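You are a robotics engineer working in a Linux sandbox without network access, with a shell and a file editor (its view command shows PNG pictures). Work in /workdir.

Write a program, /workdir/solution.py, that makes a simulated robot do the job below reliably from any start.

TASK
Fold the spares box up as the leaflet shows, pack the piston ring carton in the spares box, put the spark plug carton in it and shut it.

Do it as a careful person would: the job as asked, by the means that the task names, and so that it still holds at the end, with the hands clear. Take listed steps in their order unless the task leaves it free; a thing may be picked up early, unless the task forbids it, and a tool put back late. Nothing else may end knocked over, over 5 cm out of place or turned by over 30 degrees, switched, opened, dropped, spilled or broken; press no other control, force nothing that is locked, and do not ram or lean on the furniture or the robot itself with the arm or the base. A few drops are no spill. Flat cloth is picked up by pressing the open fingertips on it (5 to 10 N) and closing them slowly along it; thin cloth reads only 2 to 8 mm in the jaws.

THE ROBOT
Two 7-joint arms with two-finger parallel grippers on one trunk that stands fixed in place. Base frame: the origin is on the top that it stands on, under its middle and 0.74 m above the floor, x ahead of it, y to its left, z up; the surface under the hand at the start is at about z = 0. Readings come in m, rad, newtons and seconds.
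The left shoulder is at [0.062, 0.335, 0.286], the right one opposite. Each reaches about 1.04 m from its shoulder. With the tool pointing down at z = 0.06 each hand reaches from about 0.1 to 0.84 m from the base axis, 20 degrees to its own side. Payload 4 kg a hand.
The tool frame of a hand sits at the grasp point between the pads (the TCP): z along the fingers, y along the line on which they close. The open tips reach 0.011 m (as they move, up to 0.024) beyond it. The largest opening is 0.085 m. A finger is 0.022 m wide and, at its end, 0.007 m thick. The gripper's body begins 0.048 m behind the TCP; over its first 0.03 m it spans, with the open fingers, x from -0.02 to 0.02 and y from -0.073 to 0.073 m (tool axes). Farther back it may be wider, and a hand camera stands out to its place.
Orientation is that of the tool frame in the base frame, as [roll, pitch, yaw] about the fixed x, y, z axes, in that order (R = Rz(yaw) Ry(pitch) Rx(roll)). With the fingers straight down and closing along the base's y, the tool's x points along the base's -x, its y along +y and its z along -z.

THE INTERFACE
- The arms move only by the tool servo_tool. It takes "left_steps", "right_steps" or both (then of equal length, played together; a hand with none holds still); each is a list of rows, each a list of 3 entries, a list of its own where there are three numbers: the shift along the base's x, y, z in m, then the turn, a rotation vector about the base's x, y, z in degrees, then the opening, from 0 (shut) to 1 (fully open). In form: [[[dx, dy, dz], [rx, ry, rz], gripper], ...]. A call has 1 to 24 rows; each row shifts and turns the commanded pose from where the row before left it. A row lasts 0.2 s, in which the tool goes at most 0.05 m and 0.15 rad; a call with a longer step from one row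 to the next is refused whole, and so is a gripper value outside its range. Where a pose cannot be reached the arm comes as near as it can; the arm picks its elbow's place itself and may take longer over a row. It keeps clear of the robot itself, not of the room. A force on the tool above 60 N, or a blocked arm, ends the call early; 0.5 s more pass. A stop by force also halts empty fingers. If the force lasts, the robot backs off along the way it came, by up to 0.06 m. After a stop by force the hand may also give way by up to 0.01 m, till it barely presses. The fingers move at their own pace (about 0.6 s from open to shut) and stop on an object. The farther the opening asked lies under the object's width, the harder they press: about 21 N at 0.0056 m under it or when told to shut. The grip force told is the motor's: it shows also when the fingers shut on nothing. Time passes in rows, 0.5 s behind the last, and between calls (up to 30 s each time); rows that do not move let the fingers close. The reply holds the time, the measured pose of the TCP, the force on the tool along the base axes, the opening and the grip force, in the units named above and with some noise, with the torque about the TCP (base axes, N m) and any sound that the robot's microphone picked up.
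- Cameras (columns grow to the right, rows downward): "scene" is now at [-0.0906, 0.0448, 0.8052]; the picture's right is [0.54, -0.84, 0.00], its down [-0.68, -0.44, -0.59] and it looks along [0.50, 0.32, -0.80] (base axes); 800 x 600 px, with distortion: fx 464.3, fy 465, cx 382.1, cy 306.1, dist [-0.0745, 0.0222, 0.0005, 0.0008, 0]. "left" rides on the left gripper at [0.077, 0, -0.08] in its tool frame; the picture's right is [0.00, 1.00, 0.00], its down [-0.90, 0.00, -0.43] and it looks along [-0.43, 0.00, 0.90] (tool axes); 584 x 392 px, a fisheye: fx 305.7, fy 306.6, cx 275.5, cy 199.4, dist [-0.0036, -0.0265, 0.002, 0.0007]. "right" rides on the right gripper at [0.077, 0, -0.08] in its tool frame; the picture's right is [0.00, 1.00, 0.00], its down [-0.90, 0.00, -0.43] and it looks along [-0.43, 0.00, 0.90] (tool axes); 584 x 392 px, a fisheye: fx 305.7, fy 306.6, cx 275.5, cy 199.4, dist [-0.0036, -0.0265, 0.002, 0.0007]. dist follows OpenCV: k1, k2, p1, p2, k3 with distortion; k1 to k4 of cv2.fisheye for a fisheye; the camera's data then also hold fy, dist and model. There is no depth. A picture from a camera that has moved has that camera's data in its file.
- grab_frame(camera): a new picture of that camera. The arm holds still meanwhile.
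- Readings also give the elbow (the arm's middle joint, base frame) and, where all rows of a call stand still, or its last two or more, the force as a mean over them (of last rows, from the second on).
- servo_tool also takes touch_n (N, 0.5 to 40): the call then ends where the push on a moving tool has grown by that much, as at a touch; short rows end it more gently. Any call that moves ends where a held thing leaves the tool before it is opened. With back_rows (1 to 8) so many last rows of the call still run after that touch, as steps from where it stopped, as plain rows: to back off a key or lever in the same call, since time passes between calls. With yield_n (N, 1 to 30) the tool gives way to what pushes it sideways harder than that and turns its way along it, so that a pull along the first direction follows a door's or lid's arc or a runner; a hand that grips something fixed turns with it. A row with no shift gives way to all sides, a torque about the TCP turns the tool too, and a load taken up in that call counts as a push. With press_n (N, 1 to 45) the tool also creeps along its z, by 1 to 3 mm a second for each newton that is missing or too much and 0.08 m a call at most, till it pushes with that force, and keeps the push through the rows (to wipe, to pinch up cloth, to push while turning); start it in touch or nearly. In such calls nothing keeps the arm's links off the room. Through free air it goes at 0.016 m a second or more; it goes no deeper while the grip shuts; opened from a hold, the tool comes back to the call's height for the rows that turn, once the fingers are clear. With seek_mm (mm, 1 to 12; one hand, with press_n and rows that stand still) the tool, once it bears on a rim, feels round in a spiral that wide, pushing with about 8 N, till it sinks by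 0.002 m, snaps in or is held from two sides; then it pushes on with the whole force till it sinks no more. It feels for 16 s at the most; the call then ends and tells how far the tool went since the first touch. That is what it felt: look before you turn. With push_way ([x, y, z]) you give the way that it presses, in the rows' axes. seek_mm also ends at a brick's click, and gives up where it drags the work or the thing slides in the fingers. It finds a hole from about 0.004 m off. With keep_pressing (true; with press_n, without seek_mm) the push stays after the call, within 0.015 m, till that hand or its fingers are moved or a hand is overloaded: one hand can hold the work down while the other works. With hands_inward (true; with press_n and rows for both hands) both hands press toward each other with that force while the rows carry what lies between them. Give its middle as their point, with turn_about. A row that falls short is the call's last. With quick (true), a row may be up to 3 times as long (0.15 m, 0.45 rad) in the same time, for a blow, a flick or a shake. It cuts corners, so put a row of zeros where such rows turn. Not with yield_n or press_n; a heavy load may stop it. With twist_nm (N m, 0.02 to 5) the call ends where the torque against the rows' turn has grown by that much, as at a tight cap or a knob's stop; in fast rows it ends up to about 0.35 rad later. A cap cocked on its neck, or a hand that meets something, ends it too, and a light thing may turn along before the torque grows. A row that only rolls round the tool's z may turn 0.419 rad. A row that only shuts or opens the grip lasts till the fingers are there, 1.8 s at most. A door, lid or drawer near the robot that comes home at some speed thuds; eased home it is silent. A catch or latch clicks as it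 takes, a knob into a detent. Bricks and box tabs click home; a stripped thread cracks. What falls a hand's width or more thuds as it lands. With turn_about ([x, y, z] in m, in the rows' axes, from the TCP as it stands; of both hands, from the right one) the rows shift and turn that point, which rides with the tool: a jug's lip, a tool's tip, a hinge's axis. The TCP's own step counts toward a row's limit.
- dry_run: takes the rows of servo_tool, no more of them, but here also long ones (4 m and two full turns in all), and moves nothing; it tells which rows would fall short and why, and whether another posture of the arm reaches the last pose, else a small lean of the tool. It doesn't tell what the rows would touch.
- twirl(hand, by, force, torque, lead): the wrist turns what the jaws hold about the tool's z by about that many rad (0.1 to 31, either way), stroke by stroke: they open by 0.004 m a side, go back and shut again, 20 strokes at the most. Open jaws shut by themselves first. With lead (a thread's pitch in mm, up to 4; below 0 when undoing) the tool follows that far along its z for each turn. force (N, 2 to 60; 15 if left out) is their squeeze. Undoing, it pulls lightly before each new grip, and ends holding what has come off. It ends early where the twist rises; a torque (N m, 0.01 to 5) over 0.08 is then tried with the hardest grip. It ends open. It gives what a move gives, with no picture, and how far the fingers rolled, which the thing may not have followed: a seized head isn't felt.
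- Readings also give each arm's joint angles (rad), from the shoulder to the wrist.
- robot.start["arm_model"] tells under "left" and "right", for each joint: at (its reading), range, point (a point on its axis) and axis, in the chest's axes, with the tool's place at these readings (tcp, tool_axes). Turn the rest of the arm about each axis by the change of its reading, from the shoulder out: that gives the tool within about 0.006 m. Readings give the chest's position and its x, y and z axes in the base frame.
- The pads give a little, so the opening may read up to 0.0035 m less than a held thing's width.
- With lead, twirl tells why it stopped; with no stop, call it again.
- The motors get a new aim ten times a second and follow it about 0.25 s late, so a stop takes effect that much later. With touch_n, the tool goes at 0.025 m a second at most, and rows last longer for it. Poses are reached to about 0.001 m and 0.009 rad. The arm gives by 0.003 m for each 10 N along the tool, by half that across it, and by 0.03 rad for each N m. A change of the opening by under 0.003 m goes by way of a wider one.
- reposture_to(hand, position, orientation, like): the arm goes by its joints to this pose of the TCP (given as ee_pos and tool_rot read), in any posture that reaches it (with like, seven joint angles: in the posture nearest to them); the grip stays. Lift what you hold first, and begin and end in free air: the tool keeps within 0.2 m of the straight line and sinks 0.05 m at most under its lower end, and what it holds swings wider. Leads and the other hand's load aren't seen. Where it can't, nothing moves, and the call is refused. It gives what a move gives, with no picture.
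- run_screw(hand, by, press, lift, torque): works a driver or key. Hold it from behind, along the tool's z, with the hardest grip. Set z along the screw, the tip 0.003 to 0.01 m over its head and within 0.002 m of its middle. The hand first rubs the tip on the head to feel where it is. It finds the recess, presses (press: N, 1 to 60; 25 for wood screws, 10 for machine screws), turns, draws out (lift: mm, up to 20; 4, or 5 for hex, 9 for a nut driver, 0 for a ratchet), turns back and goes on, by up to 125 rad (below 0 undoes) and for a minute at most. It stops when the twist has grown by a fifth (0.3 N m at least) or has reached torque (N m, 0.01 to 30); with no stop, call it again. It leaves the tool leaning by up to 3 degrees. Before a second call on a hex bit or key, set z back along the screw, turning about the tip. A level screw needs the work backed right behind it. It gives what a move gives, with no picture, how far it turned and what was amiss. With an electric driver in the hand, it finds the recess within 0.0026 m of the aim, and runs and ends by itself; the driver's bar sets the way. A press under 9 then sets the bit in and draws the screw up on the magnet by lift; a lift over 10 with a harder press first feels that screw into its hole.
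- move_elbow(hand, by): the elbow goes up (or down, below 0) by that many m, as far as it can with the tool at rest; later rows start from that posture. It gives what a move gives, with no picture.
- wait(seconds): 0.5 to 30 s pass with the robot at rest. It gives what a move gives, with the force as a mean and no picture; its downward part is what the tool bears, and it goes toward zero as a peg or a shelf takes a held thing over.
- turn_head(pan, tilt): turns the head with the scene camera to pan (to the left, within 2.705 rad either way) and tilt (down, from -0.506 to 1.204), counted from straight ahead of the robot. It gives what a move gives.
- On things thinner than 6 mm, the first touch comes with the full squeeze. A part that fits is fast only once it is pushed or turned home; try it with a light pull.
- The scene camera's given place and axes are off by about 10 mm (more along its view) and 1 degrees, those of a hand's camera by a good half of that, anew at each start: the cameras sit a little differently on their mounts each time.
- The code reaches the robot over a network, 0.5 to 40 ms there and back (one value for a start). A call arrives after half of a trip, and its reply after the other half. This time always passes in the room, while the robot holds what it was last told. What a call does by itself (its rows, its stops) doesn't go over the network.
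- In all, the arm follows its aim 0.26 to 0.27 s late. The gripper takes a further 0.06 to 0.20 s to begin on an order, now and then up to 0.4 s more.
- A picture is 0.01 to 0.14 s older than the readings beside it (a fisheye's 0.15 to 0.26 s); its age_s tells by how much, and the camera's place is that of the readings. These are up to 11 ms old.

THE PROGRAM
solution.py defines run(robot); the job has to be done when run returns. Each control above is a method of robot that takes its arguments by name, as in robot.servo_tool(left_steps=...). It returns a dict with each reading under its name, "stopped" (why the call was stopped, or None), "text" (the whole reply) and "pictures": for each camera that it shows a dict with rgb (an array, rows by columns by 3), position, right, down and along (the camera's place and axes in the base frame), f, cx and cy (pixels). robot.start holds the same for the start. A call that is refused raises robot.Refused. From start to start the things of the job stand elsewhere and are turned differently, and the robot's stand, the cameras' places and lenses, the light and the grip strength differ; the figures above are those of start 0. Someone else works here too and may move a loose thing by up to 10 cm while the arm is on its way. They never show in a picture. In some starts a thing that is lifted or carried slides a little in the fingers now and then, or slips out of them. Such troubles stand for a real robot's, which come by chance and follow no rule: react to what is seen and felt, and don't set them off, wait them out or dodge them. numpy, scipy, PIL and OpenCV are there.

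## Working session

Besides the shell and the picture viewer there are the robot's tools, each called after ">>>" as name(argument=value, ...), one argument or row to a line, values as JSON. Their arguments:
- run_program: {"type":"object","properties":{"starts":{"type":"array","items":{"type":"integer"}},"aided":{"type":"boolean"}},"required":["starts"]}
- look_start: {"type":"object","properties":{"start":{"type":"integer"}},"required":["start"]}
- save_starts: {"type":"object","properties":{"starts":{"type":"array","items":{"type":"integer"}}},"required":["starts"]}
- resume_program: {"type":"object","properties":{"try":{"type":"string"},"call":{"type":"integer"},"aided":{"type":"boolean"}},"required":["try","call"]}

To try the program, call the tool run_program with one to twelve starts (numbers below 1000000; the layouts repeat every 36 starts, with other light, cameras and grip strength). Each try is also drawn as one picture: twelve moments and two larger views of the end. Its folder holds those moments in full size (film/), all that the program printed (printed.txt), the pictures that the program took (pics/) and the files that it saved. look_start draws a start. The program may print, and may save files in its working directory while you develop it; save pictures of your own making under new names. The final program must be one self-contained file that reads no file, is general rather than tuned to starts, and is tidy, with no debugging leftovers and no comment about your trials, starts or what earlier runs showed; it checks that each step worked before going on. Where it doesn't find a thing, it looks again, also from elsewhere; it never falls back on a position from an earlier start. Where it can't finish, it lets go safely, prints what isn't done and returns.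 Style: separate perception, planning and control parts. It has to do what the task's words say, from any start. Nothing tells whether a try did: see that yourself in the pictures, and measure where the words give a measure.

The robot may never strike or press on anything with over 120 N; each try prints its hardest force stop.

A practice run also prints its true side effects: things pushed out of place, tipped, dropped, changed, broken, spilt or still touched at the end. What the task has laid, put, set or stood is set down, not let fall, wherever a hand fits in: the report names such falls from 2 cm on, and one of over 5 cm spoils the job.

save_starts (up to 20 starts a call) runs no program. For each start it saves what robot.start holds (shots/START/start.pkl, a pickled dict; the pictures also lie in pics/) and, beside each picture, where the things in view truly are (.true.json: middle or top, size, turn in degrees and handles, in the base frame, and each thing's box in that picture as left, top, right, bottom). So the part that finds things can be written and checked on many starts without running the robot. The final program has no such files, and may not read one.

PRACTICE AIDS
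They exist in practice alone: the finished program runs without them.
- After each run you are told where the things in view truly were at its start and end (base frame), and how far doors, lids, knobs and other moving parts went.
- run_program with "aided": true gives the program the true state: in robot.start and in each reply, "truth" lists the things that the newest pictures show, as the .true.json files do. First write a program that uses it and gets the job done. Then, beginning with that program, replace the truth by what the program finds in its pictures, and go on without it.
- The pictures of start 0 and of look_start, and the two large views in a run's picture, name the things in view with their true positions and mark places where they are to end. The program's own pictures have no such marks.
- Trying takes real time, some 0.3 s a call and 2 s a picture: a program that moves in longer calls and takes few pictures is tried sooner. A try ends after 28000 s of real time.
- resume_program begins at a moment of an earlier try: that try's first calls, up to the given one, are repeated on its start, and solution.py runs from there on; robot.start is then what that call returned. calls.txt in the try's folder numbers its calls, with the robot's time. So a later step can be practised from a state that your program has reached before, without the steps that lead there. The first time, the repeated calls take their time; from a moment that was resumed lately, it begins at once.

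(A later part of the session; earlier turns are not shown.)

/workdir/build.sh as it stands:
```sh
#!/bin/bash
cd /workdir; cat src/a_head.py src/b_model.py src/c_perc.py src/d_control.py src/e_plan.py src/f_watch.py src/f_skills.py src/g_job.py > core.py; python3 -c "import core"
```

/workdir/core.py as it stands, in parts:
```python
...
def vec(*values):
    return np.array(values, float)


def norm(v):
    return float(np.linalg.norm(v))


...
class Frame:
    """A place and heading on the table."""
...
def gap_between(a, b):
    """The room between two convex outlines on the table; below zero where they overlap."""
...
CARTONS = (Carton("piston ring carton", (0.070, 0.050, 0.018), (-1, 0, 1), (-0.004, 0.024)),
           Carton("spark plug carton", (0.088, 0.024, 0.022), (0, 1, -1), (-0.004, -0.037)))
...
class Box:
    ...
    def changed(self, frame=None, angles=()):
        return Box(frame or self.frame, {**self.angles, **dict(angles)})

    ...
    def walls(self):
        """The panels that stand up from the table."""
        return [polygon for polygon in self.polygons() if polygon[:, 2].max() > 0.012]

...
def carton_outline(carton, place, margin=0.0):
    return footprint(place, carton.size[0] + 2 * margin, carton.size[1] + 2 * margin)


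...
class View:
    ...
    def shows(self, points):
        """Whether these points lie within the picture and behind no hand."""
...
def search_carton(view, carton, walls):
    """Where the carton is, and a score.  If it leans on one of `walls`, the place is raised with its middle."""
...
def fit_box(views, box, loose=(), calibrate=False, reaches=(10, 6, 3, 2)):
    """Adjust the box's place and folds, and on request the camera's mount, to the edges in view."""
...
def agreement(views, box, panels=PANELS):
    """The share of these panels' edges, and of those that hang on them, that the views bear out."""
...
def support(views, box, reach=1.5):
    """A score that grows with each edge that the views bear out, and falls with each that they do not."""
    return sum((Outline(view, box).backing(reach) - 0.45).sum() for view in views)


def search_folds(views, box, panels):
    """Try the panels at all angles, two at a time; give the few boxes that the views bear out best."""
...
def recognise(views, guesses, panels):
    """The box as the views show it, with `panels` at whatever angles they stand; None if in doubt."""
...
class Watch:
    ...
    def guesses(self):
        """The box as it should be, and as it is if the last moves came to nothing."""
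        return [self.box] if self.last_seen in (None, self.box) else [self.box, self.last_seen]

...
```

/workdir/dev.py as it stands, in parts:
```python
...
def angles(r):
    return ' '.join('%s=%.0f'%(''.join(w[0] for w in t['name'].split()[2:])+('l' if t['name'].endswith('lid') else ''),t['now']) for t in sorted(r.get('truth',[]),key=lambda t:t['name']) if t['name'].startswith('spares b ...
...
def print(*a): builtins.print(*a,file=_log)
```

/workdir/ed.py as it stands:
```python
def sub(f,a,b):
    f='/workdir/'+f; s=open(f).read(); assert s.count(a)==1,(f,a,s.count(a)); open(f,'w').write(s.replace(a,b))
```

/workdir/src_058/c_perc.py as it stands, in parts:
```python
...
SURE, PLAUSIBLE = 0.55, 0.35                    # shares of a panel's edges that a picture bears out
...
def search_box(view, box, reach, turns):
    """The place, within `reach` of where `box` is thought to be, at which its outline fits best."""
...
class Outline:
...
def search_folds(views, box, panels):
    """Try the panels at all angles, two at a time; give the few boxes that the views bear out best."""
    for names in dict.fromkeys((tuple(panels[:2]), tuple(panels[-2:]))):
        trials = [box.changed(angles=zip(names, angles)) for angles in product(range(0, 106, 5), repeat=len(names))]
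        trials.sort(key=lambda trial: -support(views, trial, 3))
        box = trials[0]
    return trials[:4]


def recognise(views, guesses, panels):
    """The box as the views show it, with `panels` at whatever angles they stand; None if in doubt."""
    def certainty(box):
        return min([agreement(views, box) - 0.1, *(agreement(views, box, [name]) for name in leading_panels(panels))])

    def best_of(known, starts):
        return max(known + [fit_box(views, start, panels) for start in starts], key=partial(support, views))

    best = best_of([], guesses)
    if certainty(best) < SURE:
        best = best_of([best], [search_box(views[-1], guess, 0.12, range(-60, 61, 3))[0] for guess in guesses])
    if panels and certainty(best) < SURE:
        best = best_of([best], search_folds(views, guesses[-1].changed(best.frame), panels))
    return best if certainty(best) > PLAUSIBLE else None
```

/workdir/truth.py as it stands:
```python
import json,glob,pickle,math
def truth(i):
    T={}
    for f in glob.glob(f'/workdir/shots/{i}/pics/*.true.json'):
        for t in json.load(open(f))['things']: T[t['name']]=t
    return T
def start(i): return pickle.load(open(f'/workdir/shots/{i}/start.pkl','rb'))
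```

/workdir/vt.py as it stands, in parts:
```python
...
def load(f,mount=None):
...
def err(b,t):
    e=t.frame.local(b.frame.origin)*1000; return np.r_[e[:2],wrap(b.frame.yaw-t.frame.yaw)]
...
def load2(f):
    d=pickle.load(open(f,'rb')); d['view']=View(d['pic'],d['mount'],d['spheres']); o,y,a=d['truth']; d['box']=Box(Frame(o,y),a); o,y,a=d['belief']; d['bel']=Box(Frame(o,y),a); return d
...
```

```bash
cd /workdir && python3 -c "
import pickle,numpy as np,json
s=pickle.load(open('shots/4/start.pkl','rb'))
print(s['text'])
np.set_printoptions(precision=3,suppress=True)
for h in ('left','right'):
    m=s['arm_model'][h]
    print(h,json.dumps(m)[:1500])
for c in ('left','right'):
    T=json.load(open(f'shots/4/pics/000_{c}.true.json'))['things']
    for t in T: print(c,t['name'],t.get('centre'),t.get('size'),t.get('yaw'))
"; cat kin.py
```

```text
time_s: 0.0
left_ee_pos: [0.5407, -0.0536, 0.3081]
left_tool_rot: [3.141, 0.0, -3.142]
left_force: [-0.9, 0.5, -0.3]
left_torque: [0.0, -0.04, -0.02]
left_width: 0.0853
left_grip_force: 0.1
left_joint angles: [0.592, 0.82, -0.269, 0.632, 0.197, 1.705, 2.391]
left_elbow: [0.317, 0.1651, 0.5731]
right_ee_pos: [0.4147, -0.6277, 0.268]
right_tool_rot: [-3.141, 0.0, -3.142]
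right_force: [0.3, -0.4, -0.5]
right_torque: [0.01, -0.03, 0.03]
right_width: 0.0853
right_grip_force: 0.0
right_joint angles: [-0.56, 0.4, 0.209, 1.487, -0.086, 1.264, -2.363]
right_elbow: [0.1961, -0.4233, 0.6716]
chest position: [-0.0001, -0.0, 0.2858]
chest axes: [[1.0, -0.0002, 0.0], [0.0002, 1.0, 0.0], [0.0, 0.0, 1.0]]
head pan, tilt: [0.005, 1.094]
left {"at": [0.59167, 0.81996, -0.26808, 0.63198, 0.1967, 1.70501, 2.39145], "range": [[-3.05433, 3.05433], [-2.19911, 2.19911], [-3.05433, 3.05433], [0.03491, 2.53073], [-3.05433, 3.05433], [-2.04204, 2.04204], [-3.05433, 3.05433]], "point": [[0.06, 0.33, -0.1283], [0.063, 0.3345, 0.0], [0.1942, 0.254, 0.1436], [0.3175, 0.1637, 0.2883], [0.4642, 0.0184, 0.3175], [0.5409, -0.0533, 0.3317], [0.5408, -0.0535, 0.1642]], "axis": [[0.0, 0.0, -1.0], [0.5578, 0.83, 0.0], [0.6069, -0.4078, 0.6822], [0.6878, 0.6995, -0.1937], [0.7249, -0.6757, 0.1339], [0.6819, 0.7315, -0.0001], [0.0001, -0.0001, -1.0]], "slides": [false, false, false, false, false, false, false], "tcp": [0.5408, -0.0535, 0.0222], "tool_axes": [[-1.0, 0.0002, -0.0001], [0.0002, 1.0, -0.0001], [0.0001, -0.0001, -1.0]]}
right {"at": [-0.55955, 0.39951, 0.20874, 1.4865, -0.08465, 1.26432, -2.36387], "range": [[-3.05433, 3.05433], [-2.19911, 2.19911], [-3.05433, 3.05433], [0.03491, 2.53073], [-3.05433, 3.05433], [-2.04204, 2.04204], [-3.05433, 3.05433]], "point": [[0.06, -0.33, -0.1283], [0.0571, -0.3346, 0.0], [0.1231, -0.3834, 0.1938], [0.1968, -0.4222, 0.3871], [0.3427, -0.557, 0.3237], [0.4148, -0.6278, 0.2918], [0.4149, -0.6276, 0.1243]], "axis": [[0.0, 0.0, 1.0], [0.5308, 0.8475, 0.0], [-0.3297, 0.2065, -0.9212], [0.6811, 0.7278, -0.0806], [-0.6792, 0.6691, 0.3017], [0.7018, 0.7124, 0.0], [-0.0001, 0.0, 1.0]], "slides": [false, false, false, false, false, false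, false], "tcp": [0.4149, -0.6276, -0.0177], "tool_axes": [[-1.0, 0.0002, -0.0001], [0.0002, 1.0, 0.0], [0.0001, 0.0, -1.0]]}
left spares box [0.061, -0.174, 0.002] [0.173, 0.143, 0.003] 179.0
left piston ring carton [0.118, 0.08, 0.009] [0.07, 0.05, 0.018] 126.0
left spares box inside None [0.146, 0.106] 179.0
left spark plug carton [0.044, 0.241, 0.011] [0.088, 0.024, 0.022] -25.0
left idle screw [0.433, -0.502, 0.079] None None
left pilot jet [0.445, -0.465, 0.083] [0.006, 0.007, 0.02] -70.0
left throttle lever [0.42, -0.493, 0.047] None None
left choke knob [0.398, -0.468, 0.054] None None
left float bowl [0.522, -0.646, 0.02] [0.061, 0.059, 0.04] -48.0
left fallen leaf [0.434, -0.702, 0.001] [0.038, 0.013, 0.002] -120.0
left stripped carburettor [0.443, -0.458, 0.046] [0.102, 0.088, 0.091] -70.0
left float pin [0.503, -0.574, 0.001] [0.03, 0.003, 0.003] -37.0
left jet needle [0.52, -0.539, 0.001] [0.056, 0.003, 0.003] -44.0
left fallen leaf [0.502, -0.739, 0.001] [0.026, 0.009, 0.002] -95.0
left box leaflet [0.351, 0.041, 0.133] [0.42, 0.193, 0.265] -101.0
left big screwdriver [0.256, -0.611, 0.013] [0.236, 0.03, 0.026] 33.0
right spares box [0.061, -0.174, 0.002] [0.173, 0.143, 0.003] 179.0
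right piston ring carton [0.118, 0.08, 0.009] [0.07, 0.05, 0.018] 126.0
right spares box inside None [0.146, 0.106] 179.0
right spark plug carton [0.044, 0.241, 0.011] [0.088, 0.024, 0.022] -25.0
right idle screw [0.433, -0.502, 0.079] None None
right pilot jet [0.445, -0.465, 0.083] [0.006, 0.007, 0.02] -70.0
right throttle lever [0.42, -0.493, 0.047] None None
right choke knob [0.398, -0.468, 0.054] None None
right float bowl [0.522, -0.646, 0.02] [0.061, 0.059, 0.04] -48.0
right fallen leaf [0.434, -0.702, 0.001] [0.038, 0.013, 0.002] -120.0
right stripped carburettor [0.443, -0.458, 0.046] [0.102, 0.088, 0.091] -70.0
right float pin [0.503, -0.574, 0.001] [0.03, 0.003, 0.003] -37.0
right jet needle [0.52, -0.539, 0.001] [0.056, 0.003, 0.003] -44.0
right fallen leaf [0.502, -0.739, 0.001] [0.026, 0.009, 0.002] -95.0
right box leaflet [0.351, 0.041, 0.133] [0.42, 0.193, 0.265] -101.0
right big screwdriver [0.256, -0.611, 0.013] [0.236, 0.03, 0.026] 33.0
import numpy as np
from scipy.spatial.transform import Rotation as Rot
def rodr(a,t):
    K=np.array([[0,-a[2],a[1]],[a[2],0,-a[0]],[-a[1],a[0],0]]); return np.eye(3)+np.sin(t)*K+(1-np.cos(t))*K@K
class Chain:
    def __init__(s,start,h):
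        m=start['arm_model'][h]; s.o=np.array(start['chest position']); s.at=np.array(m['at']); s.lo,s.hi=np.array(m['range']).T
        s.pt=np.array(m['point'])+s.o; s.ax=np.array(m['axis']); s.ax/=np.linalg.norm(s.ax,axis=1)[:,None]
        s.tcp=np.array(m['tcp'])+s.o; s.R=Rot.from_matrix(np.array(m['tool_axes']).T).as_matrix()
    def fk(s,q):
        R=np.eye(3); t=np.zeros(3); P=[];X=[]
        for p,a,dq in zip(s.pt,s.ax,q-s.at):
            P.append(R@p+t); X.append(R@a); Q=rodr(a,dq); t=t+R@(p-Q@p); R=R@Q
        return R@s.tcp+t,R@s.R,np.array(P),np.array(X)
    def ik(s,p,R,q,pref=None,it=80):
        q=np.array(q,float)
        for k in range(it):
            x,Rx,P,X=s.fk(q); e=np.r_[p-x,0.3*Rot.from_matrix(R@Rx.T).as_rotvec()]
            J=np.vstack([np.cross(X,x-P).T,0.3*X.T]); Ji=J.T@np.linalg.inv(J@J.T+1e-4*np.eye(6))
            dq=Ji@e
            if pref is not None and k<it-10: dq+=0.3*(np.eye(7)-Ji@J)@((pref[0]-q)*pref[1])
            q=np.clip(q+dq*min(1,0.3/(np.abs(dq).max()+1e-9)),s.lo,s.hi)
        return q,np.linalg.norm(e)
```

View /workdir/runs/059_start4/pics/000_scene.png

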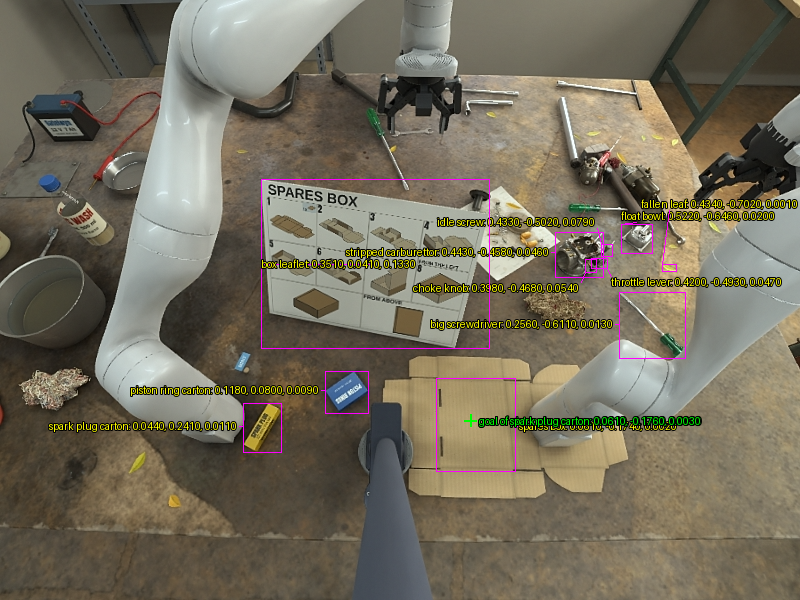

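```bash
cd /workdir && cat lay.py; python3 lay.py | head -50
```

```text
from truth import *
import numpy as np
c=np.sqrt(.5)
def UV(p): return np.array([c*(p[0]-p[1]),c*(p[0]+p[1])])
for i in range(36):
    T=truth(i); b=T['spares box']; y=(b['yaw']-90+45+90)%180-90
    o=f"{i:2d} box {UV(b['centre'])[0]:6.3f} {UV(b['centre'])[1]:.3f} {y:4.0f}"
    for n in('piston ring carton','spark plug carton'):
        if n in T: t=T[n]; o+=f" | {UV(t['centre'])[0]:.2f} {UV(t['centre'])[1]:.2f} {(t['yaw']+45+90)%180-90:4.0f}"
    print(o)
 0 box -0.066 0.515   23 | 0.36 0.50  -38 | 0.19 0.55   -4
 1 box  0.006 0.499  -20 | 0.33 0.59  -80 | 0.24 0.47  -70
 2 box  0.021 0.496    1 | 0.38 0.43  -22 | 0.31 0.59  -61
 3 box -0.175 0.544   -1 | 0.09 0.64  -27 | 0.26 0.61   36
 4 box  0.166 -0.080  -46 | 0.03 0.14   -9 | -0.14 0.20   20
 5 box  0.028 0.475   -6 | 0.44 0.44   73 | 0.30 0.58  -73
 6 box  0.028 0.501  -13 | 0.28 0.58  -59 | 0.35 0.46   89
 7 box -0.064 0.517  -26 | 0.19 0.64   84 | 0.23 0.53  -60
 8 box -0.026 0.497    8 | 0.39 0.46   28 | 0.21 0.65   46
 9 box  0.023 0.497   24 | 0.41 0.47   68 | 0.27 0.45   -3
10 box  0.028 0.510  -12 | 0.22 0.60   57 | 0.32 0.41   20
11 box  0.023 0.459    0 | 0.26 0.51   12 | 0.36 0.52   68
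12 box -0.035 0.524  -21 | 0.32 0.62  -23 | 0.32 0.45   28
13 box  0.051 0.438    4 | 0.37 0.49  -46 | 0.39 0.59   17
14 box  0.098 0.497    3 | 0.40 0.42  -75 | 0.43 0.52  -85
15 box -0.049 0.501   -3 | 0.31 0.61   58 | 0.36 0.52   11
16 box  0.021 0.474  -25 | 0.29 0.43  -29 | 0.41 0.49   -2
17 box  0.014 0.440  -14 | 0.31 0.47   44 | 0.47 0.48  -71
18 box -0.023 0.515   -9 | 0.32 0.50  -21 | 0.28 0.60    3
19 box  0.001 0.507  -14 | 0.27 0.54   53 | 0.36 0.57   61
20 box -0.018 0.459   -2 | 0.39 0.41   46 | 0.40 0.57    5
21 box  0.004 0.457  -24 | 0.32 0.43   18 | 0.24 0.53   69
22 box -0.026 0.489  -14 | 0.25 0.39  -66 | 0.35 0.42   54
23 box -0.078 0.532    6 | 0.35 0.59   16 | 0.31 0.51   20
24 box  0.008 0.508  -20 | 0.32 0.47  -67 | 0.32 0.64  -67
25 box -0.064 0.528  -29 | 0.38 0.55  -66 | 0.18 0.55   81
26 box -0.023 0.523  -15 | 0.24 0.63   83 | 0.29 0.54   -7
27 box  0.031 0.451   17 | 0.40 0.49   13 | 0.29 0.48   85
28 box  0.043 0.499  -12 | 0.33 0.39   64 | 0.38 0.51   54
29 box  0.021 0.501  -23 | 0.39 0.46  -75 | 0.29 0.51  -37
30 box  0.009 0.535  -35 | 0.31 0.56   73 | 0.24 0.66   27
31 box -0.011 0.443    4 | 0.23 0.40   13 | 0.48 0.47  -60
32 box -0.075 0.506  -21 | 0.21 0.42   21 | 0.31 0.42   80
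33 box -0.054 0.492    8 | 0.38 0.52   29 | 0.26 0.55   40
34 box -0.057 0.467   17 | 0.20 0.49   19 | 0.38 0.49   27
35 box  0.004 0.526   10 | 0.27 0.44   -9 | 0.27 0.56  -89
```

```bash
cd /workdir && cat t11.py t13.py sab.py; grep -n "SEE\|SETBACK\|==" runs/057_start28/log.txt | tail -12
```

```text
from vt import *
ims=[]
for f in sys.argv[1:]:
    d=load2(f'runs/{f}_left.pkl'); b=fit_box([d['view']],d['box'],reaches=(4,3,2))
    print(f,'ag %.2f'%agreement([d['view']],b),{k:'%.2f'%agreement([d['view']],b,[k]) for k in('back wall','lid','near back ear','near front ear')})
    ims.append(np.array(draw(d['view'],b,1.5)))
while len(ims)%2: ims.append(ims[0]*0)
Image.fromarray(np.vstack([np.hstack(ims[i:i+2]) for i in range(0,len(ims),2)])).save('v/m.png')
"recognise with right and wrong expectations"
from vt import *
import core
from multiprocessing import Pool
from t12 import ST
EXP={'the far side':{"far side":85,"far back ear":-10,"far front ear":-10},'the near side':{"near side":85,"near back ear":-10,"near front ear":-10},'the near ears':{"near back ear":89,"near front ear":89},
'the far ears':{"far back ear":89,"far front ear":89},'the front wall':{"front wall":90,"wall top":81,"inner wall":98},'the far wing':{"far wing":90},'the near wing':{"near wing":90},"the lid's flap":{"flap":58},
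'the back wall':{"back wall":45,"lid":10},'shutting the lid':{"back wall":88,"lid":92}}
order=list(EXP)
def one(f):
    d=load2(f)
    if d['stack'][-1:]!=['inspect'] or d['stage'] not in EXP and 'packing' not in d['stage']: return []
    V=[d['view']]; out=[]; tb=d['box']; s=d['stage']
    def test(tag,guesses,P):
        t=time.time(); b=recognise(V,guesses,P); L=P if 'lid' in P else leading_panels(P)
        out.append((tag,f,None if b is None else max(abs(b.angles[n]-tb.angles[n]) for n in L),time.time()-t))
    if s in EXP and 'make_ready' not in d['stack']:
        P=list(EXP[s]); before=d['bel'].changed(angles={n:0 for n in P} if s!='shutting the lid' else {'back wall':45,'lid':9,'flap':57})
        test(s+' ok',[d['bel'],before],P)
        i=order.index(s)
        if i<8:
            n=order[i+1]; P=list(EXP[n]); test(n+' undone',[d['bel'].changed(angles=EXP[n]),d['bel']],P)
    elif 'packing the spark' in s:
        test('shut undone',[d['bel'].changed(angles={**EXP[order[-1]],'flap':87}),d['bel']],['back wall','lid'])
        test('shut half',[d['bel'].changed(angles={**EXP[order[-1]],'flap':87}),d['bel'].changed(angles={'back wall':20,'lid':40})],['back wall','lid'])
    return out
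if __name__=='__main__':
    F=sorted(glob.glob(sys.argv[1]+'/v*_left.pkl'))
    R=sum(Pool(2).map(one,F,4),[])
    for tag in dict.fromkeys(r[0] for r in R):
        A=[r for r in R if r[0]==tag]; E=np.array([r[2] for r in A if r[2] is not None])
        print(f'{tag:26s} n={len(A)} none={len(A)-len(E)} err {np.median(E):.1f}/{E.max():.1f} t={np.mean([r[3] for r in A]):.1f}',[r[1][5:-9]+(' none' if r[2] is None else ' %.0f'%r[2]) for r in A if r[2] is None or r[2]>8][:8])
"dev: sabotage chosen steps to exercise the retries"
import harness, core, pickle, glob, numpy as np
from core import *
def which(robot):
    k=np.r_[robot.start['left_ee_pos'],robot.start['right_ee_pos'],robot.start['head pan, tilt']]
    def d(n):
        s=pickle.load(open(f'/workdir/shots/{n}/start.pkl','rb')); return np.abs(np.r_[s['left_ee_pos'],s['right_ee_pos'],s['head pan, tilt']]-k).max()+np.abs(s['pictures']['scene']['rgb'].astype(float)-robot.start['pictures']['scene']['rgb']).mean()/1000
    return min(range(36),key=d)
def abort(job,p,func,nth):
    "raise a Setback at the nth arms.move called (at any depth) within func"
    import sys
    a=job.arms; real=a.move; n=[0]
    def move(*A,**K):
        f=sys._getframe(1); names=[]
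        while f: names.append(f.f_code.co_name); f=f.f_back
        if func in names and 'fly' not in names:
            n[0]+=1
            if n[0]==nth: a.move=real; raise Setback('SABOTAGE %s %d'%(func,nth))
        return real(*A,**K)
    a.move=move
def lie(job,p,du,dv,t):
    w=job.watch; real=job.make_ready
    def mr(*a,**k):
        real(*a,**k); job.make_ready=real
        w.box=w.last_seen=w.box.changed(w.box.frame.moved(du,dv,t)); p.say('  SABOTAGE belief moved',du,dv,t)
    job.make_ready=mr
def hook_for(plan):
    def hook(name,job,p):
        for key,what in plan.items():
            if key==name:
                (abort if isinstance(what[0],str) else lie)(job,p,*what)
    return hook
17:== finding the cartons 50s 
44:  SEE 1  err(-1.2,-0.1,0.7d) ag0.95 fs=84/85(0.89) fbe=-8/-8(0.78) ffe=-8/-8(0.82)
45:== the far side 116s fs=85 ffe=-8 fbe=-8
55:  SEE 1  err(-1.2,-0.1,-0.1d) ag0.96
78:  SEE 1  err(-1.2,0.2,0.7d) ag0.93 ns=85/86(0.82) nbe=-11/-11(0.85) nfe=-11/-11(0.59)
79:== the near side 197s fs=85 ffe=-8 fbe=-8 ns=86 nfe=-11 nbe=-11
90:  SETBACK SABOTAGE fold_ear 4
96:  SEE 1 searchsearch NONE
99:  SEE 2 searchsearch NONE
103:  SEE 2 searchsearch NONE
107:  SEE 2 searchsearch NONE
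119:== the near ears 287s fs=85 ffe=-8 fbe=-8 ns=86 nfe=-11 nbe=27
```

```bash
cd /workdir && python3 t11.py 057_start28/v082 057_start28/v084 057_start29/v337 057_start33/v319 2>&1 | tail
```

```text
057_start28/v082 ag 0.92 {'back wall': '0.97', 'lid': '0.97', 'near back ear': '0.74', 'near front ear': '0.56'}
057_start28/v084 ag 0.90 {'back wall': '0.95', 'lid': '0.95', 'near back ear': '0.53', 'near front ear': '0.61'}
057_start29/v337 ag 0.86 {'back wall': '0.89', 'lid': '0.85', 'near back ear': '0.00', 'near front ear': '0.00'}
057_start33/v319 ag 0.61 {'back wall': '0.73', 'lid': '0.59', 'near back ear': '0.69', 'near front ear': '0.00'}
```

View /workdir/v/m.png

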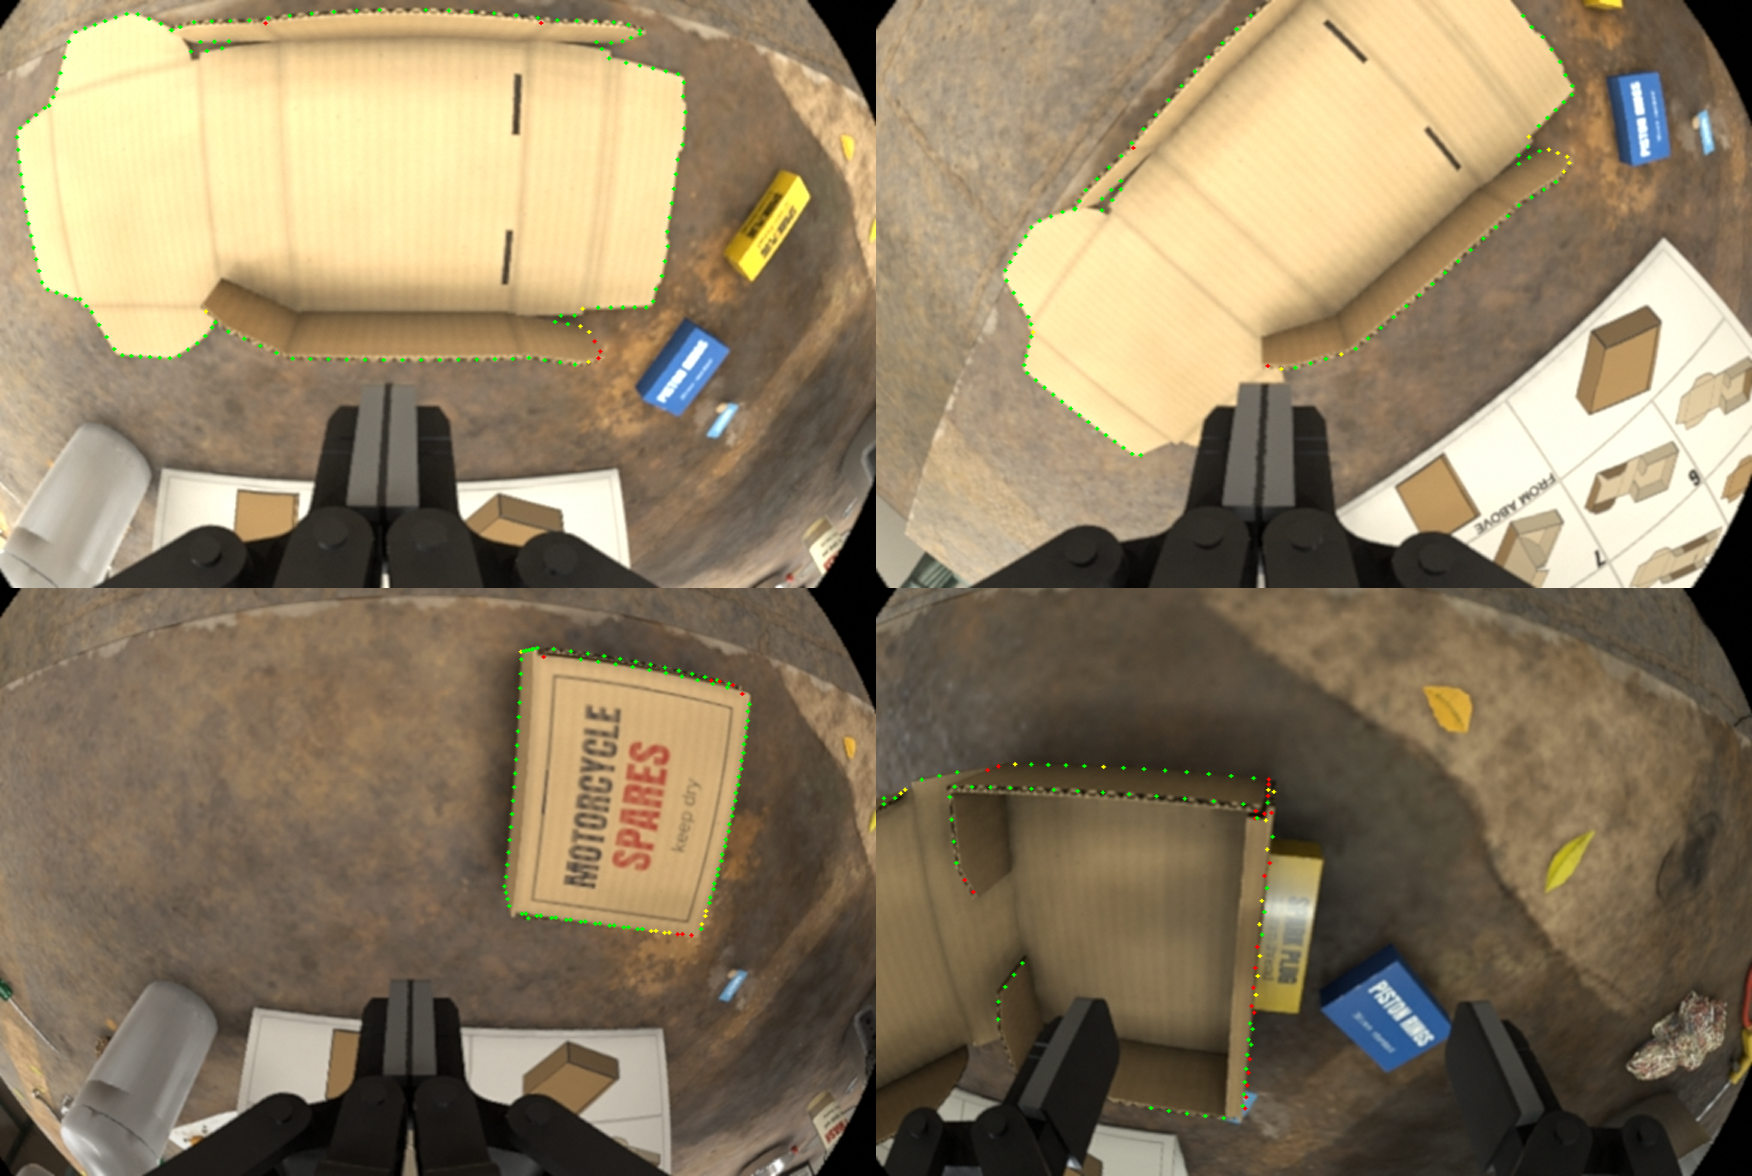

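```bash
cd /workdir && cat vt.py
```

```text
"offline vision test helpers"
import pickle,glob,time,sys,numpy as np,cv2
from PIL import Image
from core import *
from harness import SHORT
np.set_printoptions(precision=1,suppress=True,linewidth=200)
def hand_pose(pic,opening=0.0):
    A=np.array([pic[k] for k in('right','down','along')],float); B=np.array([[0,1,0],[-.902,0,-.431],[-.431,0,.902]])
    R=A.T@B; return Pose(np.array(pic['position'])-R@(0.077,0,-0.08),R,opening)
def load(f,mount=None):
    d=pickle.load(open(f,'rb')); d['f']=f
    op=0.085 if 'confirm_carton' in d['stack'] else 0.034 if 'swing_back_wall' in d['stack'] else 0.0
    sp=d['spheres'] if 'spheres' in d else hand_spheres(hand_pose(d['pic'],op),True)
    d['view']=View(d['pic'],np.zeros(6) if mount is None else mount,sp)
    o,y,a=d['truth']; T=d['T']; far='spares box lid flap' if abs(a['back wall'])<1 and abs(a['lid'])<1 else None
    if far in T:
        y2=azimuth_of(o-vec(*T[far]['pivot'][:2],0))
        if abs(wrap(y2-y))<0.8: y=y2
    d['box']=Box(Frame(o,y),a); return d
def err(b,t):
    e=t.frame.local(b.frame.origin)*1000; return np.r_[e[:2],wrap(b.frame.yaw-t.frame.yaw)]
def draw(view,box,s=2):
    im=cv2.resize(view.picture['rgb'],None,fx=s,fy=s,interpolation=cv2.INTER_CUBIC); o=Outline(view,box); b=o.backing()
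    for p,n,k in zip(o.pixels,o.normals,b):
        c=(0,255,0) if k>.6 else (255,255,0) if k>.25 else (255,0,0); q=(p+.5)*s-.5
        cv2.circle(im,tuple(np.round(q*16).astype(int)),24,c,-1,cv2.LINE_AA,4)
    return Image.fromarray(im)
def load2(f):
    d=pickle.load(open(f,'rb')); d['view']=View(d['pic'],d['mount'],d['spheres']); o,y,a=d['truth']; d['box']=Box(Frame(o,y),a); o,y,a=d['belief']; d['bel']=Box(Frame(o,y),a); return d
def pics(pat,stack,stage=None):
    for f in sorted(glob.glob(f'runs/{pat}/v*_left.pkl')):
        d=load2(f)
        if stack in d['stack'] and (stage is None or stage in d['stage']): d['f']=f; yield d
```

```bash
cd /workdir && cat ed.py; cat > t14.py <<'E'
"recognise on sabotage pictures"
from vt import *
import core
cases=[('057_start28/v082',{"near back ear":89,"near front ear":89},{"near back ear":-11,"near front ear":-11}),('057_start28/v084',{"near back ear":89,"near front ear":89},{"near back ear":-11,"near front ear":-11}),
('057_start29/v337',{"back wall":88,"lid":92},{'back wall':45,'lid':9}),('057_start26/v330',{"back wall":88,"lid":92},{'back wall':45,'lid':9})]
for f,exp,old in cases:
    d=load2(f'runs/{f}_left.pkl'); V=[d['view']]; P=list(exp); tb=d['box']
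    for g in ([d['bel'].changed(angles=old)],[d['bel'].changed(angles=exp),d['bel'].changed(angles=old)]):
        t=time.time(); b=recognise(V,g,P)
        print(f,len(g),None if b is None else (err(b,tb),[(round(b.angles[k]),round(tb.angles[k])) for k in P],'%.1f'%support(V,b)),'truth support %.1f'%support(V,fit_box(V,tb,P)),'%.1fs'%(time.time()-t))
E
python3 t14.py; ls runs | cut -c1-3 | uniq -c | tail -15 | tr '\n' ' '; nproc
```

```text
def sub(f,a,b):
    f='/workdir/'+f; s=open(f).read(); assert s.count(a)==1,(f,a,s.count(a)); open(f,'w').write(s.replace(a,b))
057_start28/v082 1 None truth support 73.4 2.7s
057_start28/v082 2 None truth support 73.4 3.1s
057_start28/v084 1 None truth support 47.2 2.6s
057_start28/v084 2 None truth support 47.2 2.9s
057_start29/v337 1 (array([ 8. , -1.8, -0.4]), [(70, 86), (96, 79)], '38.9') truth support 47.1 3.0s
057_start29/v337 2 (array([-0.1, -1.4, -0.5]), [(89, 86), (89, 79)], '27.9') truth support 47.1 2.9s
057_start26/v330 1 (array([-1. ,  2.7,  0.1]), [(3, 49), (88, 31)], '33.4') truth support 36.6 2.8s
057_start26/v330 2 (array([-1. ,  2.7,  0.1]), [(3, 49), (88, 31)], '33.4') truth support 36.6 2.9s
      8 045       1 046       6 047       5 048       8 049       1 050       1 051       1 052       1 053      12 054       1 055      12 056       6 057       6 058       1 059 2
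```

```bash
cd /workdir && cat > t15.py <<'E'
from vt import *
from t14 import cases
for f,exp,old in cases:
    d=load2(f'runs/{f}_left.pkl'); V=[d['view']]; P=list(exp); tb=d['box']; g=d['bel'].changed(angles=old)
    print(f,[round(tb.angles[k]) for k in P],'raw truth %.1f'%support(V,g.changed(angles={k:tb.angles[k] for k in P}),3), {k:round(v) for k,v in g.angles.items() if abs(v)>2})
    for b in search_folds(V,g,P):
        c=fit_box(V,b,P); print('  ',[round(b.angles[k]) for k in P],'%.1f'%support(V,b,3),'->',[round(c.angles[k]) for k in P],'%.1f'%support(V,c),err(c,tb),['%.2f'%agreement(V,c,[k]) for k in P])
E
sed -i 's/^for f,exp,old in cases:/for f,exp,old in cases if __name__=="__main__" else ():/' t14.py; python3 t15.py
```

```text
057_start28/v082 [27, -11] raw truth 74.9 {'far side': 84, 'far front ear': -8, 'far back ear': -8, 'near side': 85, 'near front ear': -11, 'near back ear': -11}
   [30, 100] 72.9 -> [27, 101] 69.2 [-1.1  0.2  0.8] ['0.74', '0.18']
   [25, 100] 72.8 -> [28, 101] 69.9 [-1.1  0.2  0.8] ['0.74', '0.19']
   [30, 105] 72.1 -> [27, 101] 69.7 [-1.1  0.2  0.8] ['0.72', '0.19']
   [25, 105] 71.9 -> [27, 101] 69.9 [-1.1  0.2  0.8] ['0.75', '0.19']
057_start28/v084 [27, -11] raw truth 47.1 {'far side': 84, 'far front ear': -8, 'far back ear': -8, 'near side': 85, 'near front ear': -11, 'near back ear': -11}
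   [25, 105] 44.6 -> [28, 105] 44.1 [-1.3  0.5  0.8] ['0.53', '0.19']
   [30, 105] 44.2 -> [28, 105] 44.4 [-1.3  0.5  0.8] ['0.56', '0.19']
   [25, 100] 43.9 -> [28, 105] 44.1 [-1.3  0.5  0.8] ['0.53', '0.19']
   [25, 55] 43.8 -> [28, 61] 43.1 [-1.3  0.4  0.8] ['0.53', '0.15']
057_start29/v337 [86, 79] raw truth 22.2 {'front wall': 88, 'wall top': 71, 'inner wall': 98, 'back wall': 45, 'lid': 9, 'flap': 54, 'far side': 89, 'far front ear': 88, 'far back ear': 90, 'far wing': 88, 'near side': 88, 'near front ear': 87, 'near back ear': 91, 'near wing': 91}
   [90, 80] 36.3 -> [89, 78] 27.1 [-0.2 -1.6 -0.4] ['0.69', '0.57']
   [85, 85] 29.2 -> [89, 78] 26.8 [-0.2 -1.6 -0.4] ['0.69', '0.56']
   [95, 75] 29.1 -> [89, 77] 26.5 [-0.2 -1.6 -0.4] ['0.69', '0.57']
   [80, 85] 25.7 -> [81, 86] 25.4 [-0.9 -1.6 -0.5] ['0.78', '0.81']
057_start26/v330 [49, 31] raw truth 8.9 {'front wall': 88, 'wall top': 73, 'inner wall': 98, 'back wall': 45, 'lid': 9, 'flap': 59, 'far side': 88, 'far front ear': 88, 'far back ear': 88, 'far wing': 88, 'near side': 89, 'near front ear': 86, 'near back ear': 88, 'near wing': 90}
   [35, 50] 42.9 -> [34, 50] 31.0 [0.  1.9 0.2] ['0.64', '0.64']
   [10, 80] 41.5 -> [15, 74] 34.5 [-3.2  2.6  0.2] ['0.83', '0.83']
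   [15, 75] 41.1 -> [22, 65] 33.6 [-3.9  2.4  0.3] ['0.92', '0.92']
   [5, 85] 33.8 -> [10, 80] 33.0 [-1.7  2.6  0.1] ['0.70', '0.71']
```

```bash
cd /workdir && cat > t16.py <<'E'
"carton search offline: hover + inspect pictures"
from vt import *
import core
from multiprocessing import Pool
def one(f):
    d=load2(f); out=[]
    if d['stack'][-1:] not in(['hover_over'],) and not ('packing' in d['stage'] and d['stack'][-1:]==['inspect']): return []
    for c in CARTONS:
        t=d['T'].get(c.name)
        if not t or not d['view'].shows(vec(*t['centre'])[None])[0]: continue
        if norm(vec(*t['centre'])-d['view'].middle)>.12: continue
        tp=Frame(t['centre'][:2],t['yaw'])
        if not any(gap_between(carton_outline(c,tp),w)<.02 for w in d['bel'].walls()): continue
        pl,s=search_carton(d['view'],c,d['bel'].walls())
        out.append((f[5:-9],c.name[:5],t['tilt'],t['centre'][2]*1000-c.size[2]*500,pl.origin[2]*1000,norm(pl.origin[:2]-t['centre'][:2])*1000,s))
    return out
if __name__=='__main__':
    F=sorted(sum((glob.glob('runs/'+p+'/v*_left.pkl') for p in sys.argv[1:]),[]))
    R=sum(Pool(2).map(one,F,4),[])
    flat=[r for r in R if r[3]<6]; lean=[r for r in R if r[3]>=6]
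    print('flat',len(flat),'off med %.1f max %.1f'%(np.median([r[5] for r in flat]),max(r[5] for r in flat)),'minscore %.2f'%min(r[6] for r in flat))
    for r in [r for r in flat if r[4]>1 or r[5]>8]+lean: print('  %s %s tilt %d z %.0f seen %.0f off %.0f score %.2f'%r)
E
time python3 t16.py '05[0-5]_*' '057_*' '049_*' 2>&1 | tail -50
```

```text
  057_start33/v393 spark tilt 0 z 0 seen 34 off 33 score 0.13
  057_start33/v407 spark tilt 0 z 0 seen 34 off 35 score 0.12
  057_start33/v409 spark tilt 0 z 0 seen 31 off 9 score 0.11
  057_start33/v411 spark tilt 0 z 0 seen 34 off 33 score 0.13
  057_start33/v425 spark tilt 0 z 0 seen 34 off 38 score 0.12
  057_start33/v427 spark tilt 0 z 0 seen 31 off 8 score 0.11
  057_start33/v429 spark tilt 0 z 0 seen 34 off 34 score 0.13
  057_start33/v443 spark tilt 0 z 0 seen 34 off 39 score 0.12
  057_start33/v445 spark tilt 0 z 0 seen 31 off 9 score 0.11
  057_start33/v449 spark tilt 0 z 0 seen 34 off 40 score 0.13
  051_start0/v387 spark tilt 56 z 32 seen 31 off 1 score 0.18
  051_start0/v397 spark tilt 38 z 25 seen 23 off 2 score 0.22
  051_start0/v404 spark tilt 38 z 25 seen 0 off 13 score 0.17
  051_start0/v406 spark tilt 38 z 25 seen 23 off 2 score 0.22
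  051_start0/v478 spark tilt 35 z 26 seen 23 off 3 score 0.19
  051_start0/v480 spark tilt 35 z 26 seen 23 off 3 score 0.19
  051_start0/v487 spark tilt 35 z 26 seen 23 off 4 score 0.18
  051_start0/v489 spark tilt 35 z 26 seen 23 off 3 score 0.23
  051_start0/v504 spark tilt 35 z 26 seen 23 off 4 score 0.18
  051_start0/v506 spark tilt 35 z 26 seen 23 off 3 score 0.20
  051_start0/v513 spark tilt 35 z 26 seen 23 off 4 score 0.20
  051_start0/v515 spark tilt 35 z 26 seen 23 off 3 score 0.22
  051_start0/v525 spark tilt 35 z 26 seen 23 off 4 score 0.17
  051_start0/v527 spark tilt 35 z 26 seen 23 off 4 score 0.21
  051_start0/v534 spark tilt 35 z 26 seen 23 off 3 score 0.19
  051_start0/v536 spark tilt 35 z 26 seen 23 off 3 score 0.22
  051_start0/v551 spark tilt 35 z 26 seen 23 off 3 score 0.19
  051_start0/v553 spark tilt 35 z 26 seen 23 off 4 score 0.21
  051_start0/v560 spark tilt 35 z 26 seen 23 off 4 score 0.21
  051_start0/v562 spark tilt 35 z 26 seen 23 off 2 score 0.22
  051_start0/v577 spark tilt 35 z 27 seen 23 off 4 score 0.17
  051_start0/v579 spark tilt 35 z 27 seen 23 off 3 score 0.19
  051_start0/v581 spark tilt 35 z 27 seen 23 off 3 score 0.21
  051_start0/v588 spark tilt 35 z 26 seen 23 off 4 score 0.17
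  051_start0/v590 spark tilt 35 z 26 seen 23 off 3 score 0.19
  051_start0/v592 spark tilt 35 z 26 seen 23 off 4 score 0.22
  051_start0/v594 spark tilt 35 z 26 seen 23 off 2 score 0.22
  051_start0/v600 spark tilt 35 z 26 seen 23 off 4 score 0.19
  051_start0/v602 spark tilt 35 z 26 seen 23 off 4 score 0.21
  051_start0/v609 spark tilt 35 z 26 seen 23 off 4 score 0.21
  051_start0/v611 spark tilt 35 z 26 seen 23 off 2 score 0.22
  051_start0/v623 spark tilt 35 z 26 seen 23 off 4 score 0.18
  051_start0/v625 spark tilt 35 z 26 seen 23 off 3 score 0.22
  051_start0/v627 spark tilt 35 z 26 seen 23 off 3 score 0.22
  051_start0/v629 spark tilt 35 z 26 seen 23 off 3 score 0.23
  052_start0/v330 spark tilt 57 z 32 seen 31 off 2 score 0.22
  052_start0/v390 spark tilt 130 z 33 seen 31 off 1 score 0.22
  052_start0/v484 pisto tilt 90 z 26 seen 25 off 23 score 0.19
  052_start0/v486 pisto tilt 90 z 26 seen 27 off 8 score 0.20
  052_start0/v541 pisto tilt 60 z 29 seen 27 off 6 score 0.23
real	0m31.748s
user	0m56.341s
sys	0m2.756s
```

```bash
cd /workdir && python3 t16.py '05[0-5]_*' '057_*' '049_*' > /tmp/a.txt; head -1 /tmp/a.txt; grep -c "z 0 seen" /tmp/a.txt; grep "z 0 seen" /tmp/a.txt | grep -v 057_start33 | head -20; python3 - <<'E'
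from vt import *
d=load2('runs/057_start33/v319_left.pkl'); im=d['pic']['rgb']
x=int((1300-876)/1.5)
for y in range(int((830-588)/1.5),int((1030-588)/1.5),8): print(y,im[y,x],im[y,x+30])
E
```

```text
flat 117 off med 4.2 max 39.7 minscore 0.08
24
161 [37 33 26] [59 54 44]
169 [46 37 12] [59 54 46]
177 [63 49  7] [64 60 50]
185 [181 162  94] [65 62 52]
193 [184 167 110] [62 58 48]
201 [182 171 128] [57 53 46]
209 [176 178 164] [53 49 42]
217 [208 212 198] [57 53 46]
225 [155 157 143] [56 53 47]
233 [128 129 115] [57 53 45]
241 [156 144 102] [51 48 41]
249 [154 140  88] [40 38 32]
257 [171 153  83] [14 18 26]
265 [178 156  69] [13 23 39]
273 [144 125  53] [ 67 100 147]
281 [82 70 32] [ 61  98 149]
289 [48 41 33] [ 54  92 146]
```

```bash
cd /workdir && python3 - <<'E'
from ed import sub
sub('src/c_perc.py','product(range(0, 106, 5), repeat=len(names))]','product(range(-10, 106, 5), repeat=len(names))]')
sub('src/c_perc.py','''    best = best_of([], guesses)
    if certainty(best) < SURE:
        best = best_of([best], [search_box(views[-1], guess, 0.12, range(-60, 61, 3))[0] for guess in guesses])
    if panels and certainty(best) < SURE:
        best = best_of([best], search_folds(views, guesses[-1].changed(best.frame), panels))
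    return best if certainty(best) > PLAUSIBLE else None
''','''    best = best_of([], guesses)
    best = best_of([best], search_folds(views, best, panels))
    if certainty(best) < SURE:
        best = best_of([best], [search_box(views[-1], guess, 0.12, range(-60, 61, 3))[0] for guess in guesses])
        best = best_of([best], search_folds(views, guesses[-1].changed(best.frame), panels))
    return best if certainty(best) > PLAUSIBLE else None
''')
E
./build.sh; python3 t14.py; time python3 t13.py 'runs/056_*'
```

```text
057_start28/v082 1 (array([-1.1,  0.1,  0.8]), [(27, 27), (-11, -11)], '74.0') truth support 73.4 2.8s
057_start28/v082 2 (array([-1.1,  0.1,  0.8]), [(27, 27), (-11, -11)], '74.0') truth support 73.4 2.6s
057_start28/v084 1 (array([-1.3,  0.4,  0.8]), [(28, 27), (-11, -11)], '47.2') truth support 47.2 2.6s
057_start28/v084 2 (array([-1.3,  0.4,  0.8]), [(28, 27), (-11, -11)], '47.2') truth support 47.2 2.7s
057_start29/v337 1 (array([ 6.5, -2.7, -0.7]), [(73, 86), (94, 79)], '39.3') truth support 47.1 2.8s
057_start29/v337 2 (array([ 2.7, -1.7, -0.5]), [(77, 86), (90, 79)], '34.2') truth support 47.1 2.9s
057_start26/v330 1 (array([-0.9,  3. ,  0. ]), [(2, 49), (88, 31)], '32.7') truth support 36.6 2.7s
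057_start26/v330 2 (array([-4. ,  2.6,  0.3]), [(22, 49), (66, 31)], '32.9') truth support 36.6 2.9s
the far side ok            n=12 none=0 err 1.2/1.4 t=5.2 []
the near side undone       n=12 none=0 err 0.5/0.8 t=5.3 []
the near side ok           n=12 none=0 err 0.9/1.2 t=5.3 []
the near ears undone       n=12 none=1 err 0.7/1.1 t=5.2 ['056_start26/v100 none']
the near ears ok           n=12 none=0 err 1.6/1.9 t=2.8 []
the far ears undone        n=12 none=0 err 0.5/0.6 t=2.8 []
the far ears ok            n=12 none=0 err 1.5/1.8 t=2.8 []
the front wall undone      n=12 none=0 err 1.2/2.5 t=5.3 []
the front wall ok          n=12 none=0 err 1.5/2.0 t=5.5 []
the far wing undone        n=12 none=0 err 1.3/1.7 t=0.4 []
the far wing ok            n=12 none=0 err 0.9/1.4 t=0.4 []
the near wing undone       n=12 none=0 err 1.4/1.6 t=0.5 []
the near wing ok           n=12 none=0 err 0.8/1.0 t=0.5 []
the lid's flap undone      n=12 none=0 err 0.9/1.7 t=0.5 []
the lid's flap ok          n=12 none=0 err 1.4/3.7 t=0.5 []
the back wall undone       n=12 none=0 err 0.8/2.3 t=2.8 []
the back wall ok           n=14 none=0 err 1.0/2.2 t=2.8 []
shut undone                n=12 none=0 err 1.1/2.3 t=2.9 []
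shut half                  n=12 none=0 err 1.3/3.2 t=2.9 []
shutting the lid ok        n=17 none=0 err 3.9/5.9 t=3.0 []
real	5m59.740s
user	11m43.093s
sys	0m0.919s
```

```bash
cd /workdir && cat > t17.py <<'E'
from vt import *
from multiprocessing import Pool
def one(f):
    d=load2(f)
    if d['stack'][-1:]!=['inspect'] or d['stage']!='shutting the lid' or 'make_ready' in d['stack']: return []
    V=[d['view']]; tb=d['box']; P=['back wall','lid']
    b=recognise(V,[d['bel'],d['bel'].changed(angles={'back wall':45,'lid':9,'flap':57})],P)
    return [(f[5:-9],*(np.round([b.angles[P[0]],b.angles[P[0]]+b.angles[P[1]]]) if b else (0,0)),round(tb.angles[P[0]]),round(tb.angles[P[0]]+tb.angles[P[1]]))]
F=sorted(sum((glob.glob('runs/'+p+'/v[3-9]*_left.pkl') for p in sys.argv[1:]),[]))
for r in sum(Pool(2).map(one,F,4),[]): print('%s %d %d | %d %d;'%r,end=' ')
E
python3 t17.py '054_*' '056_*' '057_*'
```

```text
054_start10/v300 91 180 | 88 179; 054_start11/v319 92 179 | 88 180; 054_start12/v320 91 185 | 88 180; 054_start13/v314 89 180 | 88 179; 054_start14/v339 90 180 | 88 179; 054_start15/v333 91 178 | 87 179; 054_start17/v319 91 178 | 88 180; 054_start18/v321 88 180 | 88 179; 054_start19/v301 91 177 | 87 178; 054_start8/v322 90 179 | 88 180; 056_start23/v307 91 180 | 88 180; 056_start24/v324 91 181 | 88 180; 056_start24/v342 91 178 | 88 180; 056_start25/v308 15 20 | 14 20; 056_start25/v310 14 21 | 14 20; 056_start26/v320 90 178 | 88 180; 056_start26/v338 88 178 | 88 180; 056_start26/v356 87 179 | 88 180; 056_start27/v309 91 178 | 88 179; 056_start29/v308 91 178 | 87 179; 056_start31/v306 92 179 | 88 180; 056_start32/v322 91 183 | 88 181; 056_start33/v306 88 179 | 88 179; 056_start33/v324 91 178 | 88 180; 056_start34/v302 88 178 | 88 179; 056_start35/v333 91 179 | 87 179; 057_start25/v306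 90 181 | 88 181; 057_start26/v330 2 90 | 49 80; 057_start26/v349 90 179 | 87 179; 057_start27/v316 46 88 | 49 87; 057_start27/v334 89 183 | 88 180; 057_start29/v337 73 166 | 86 165; 
```

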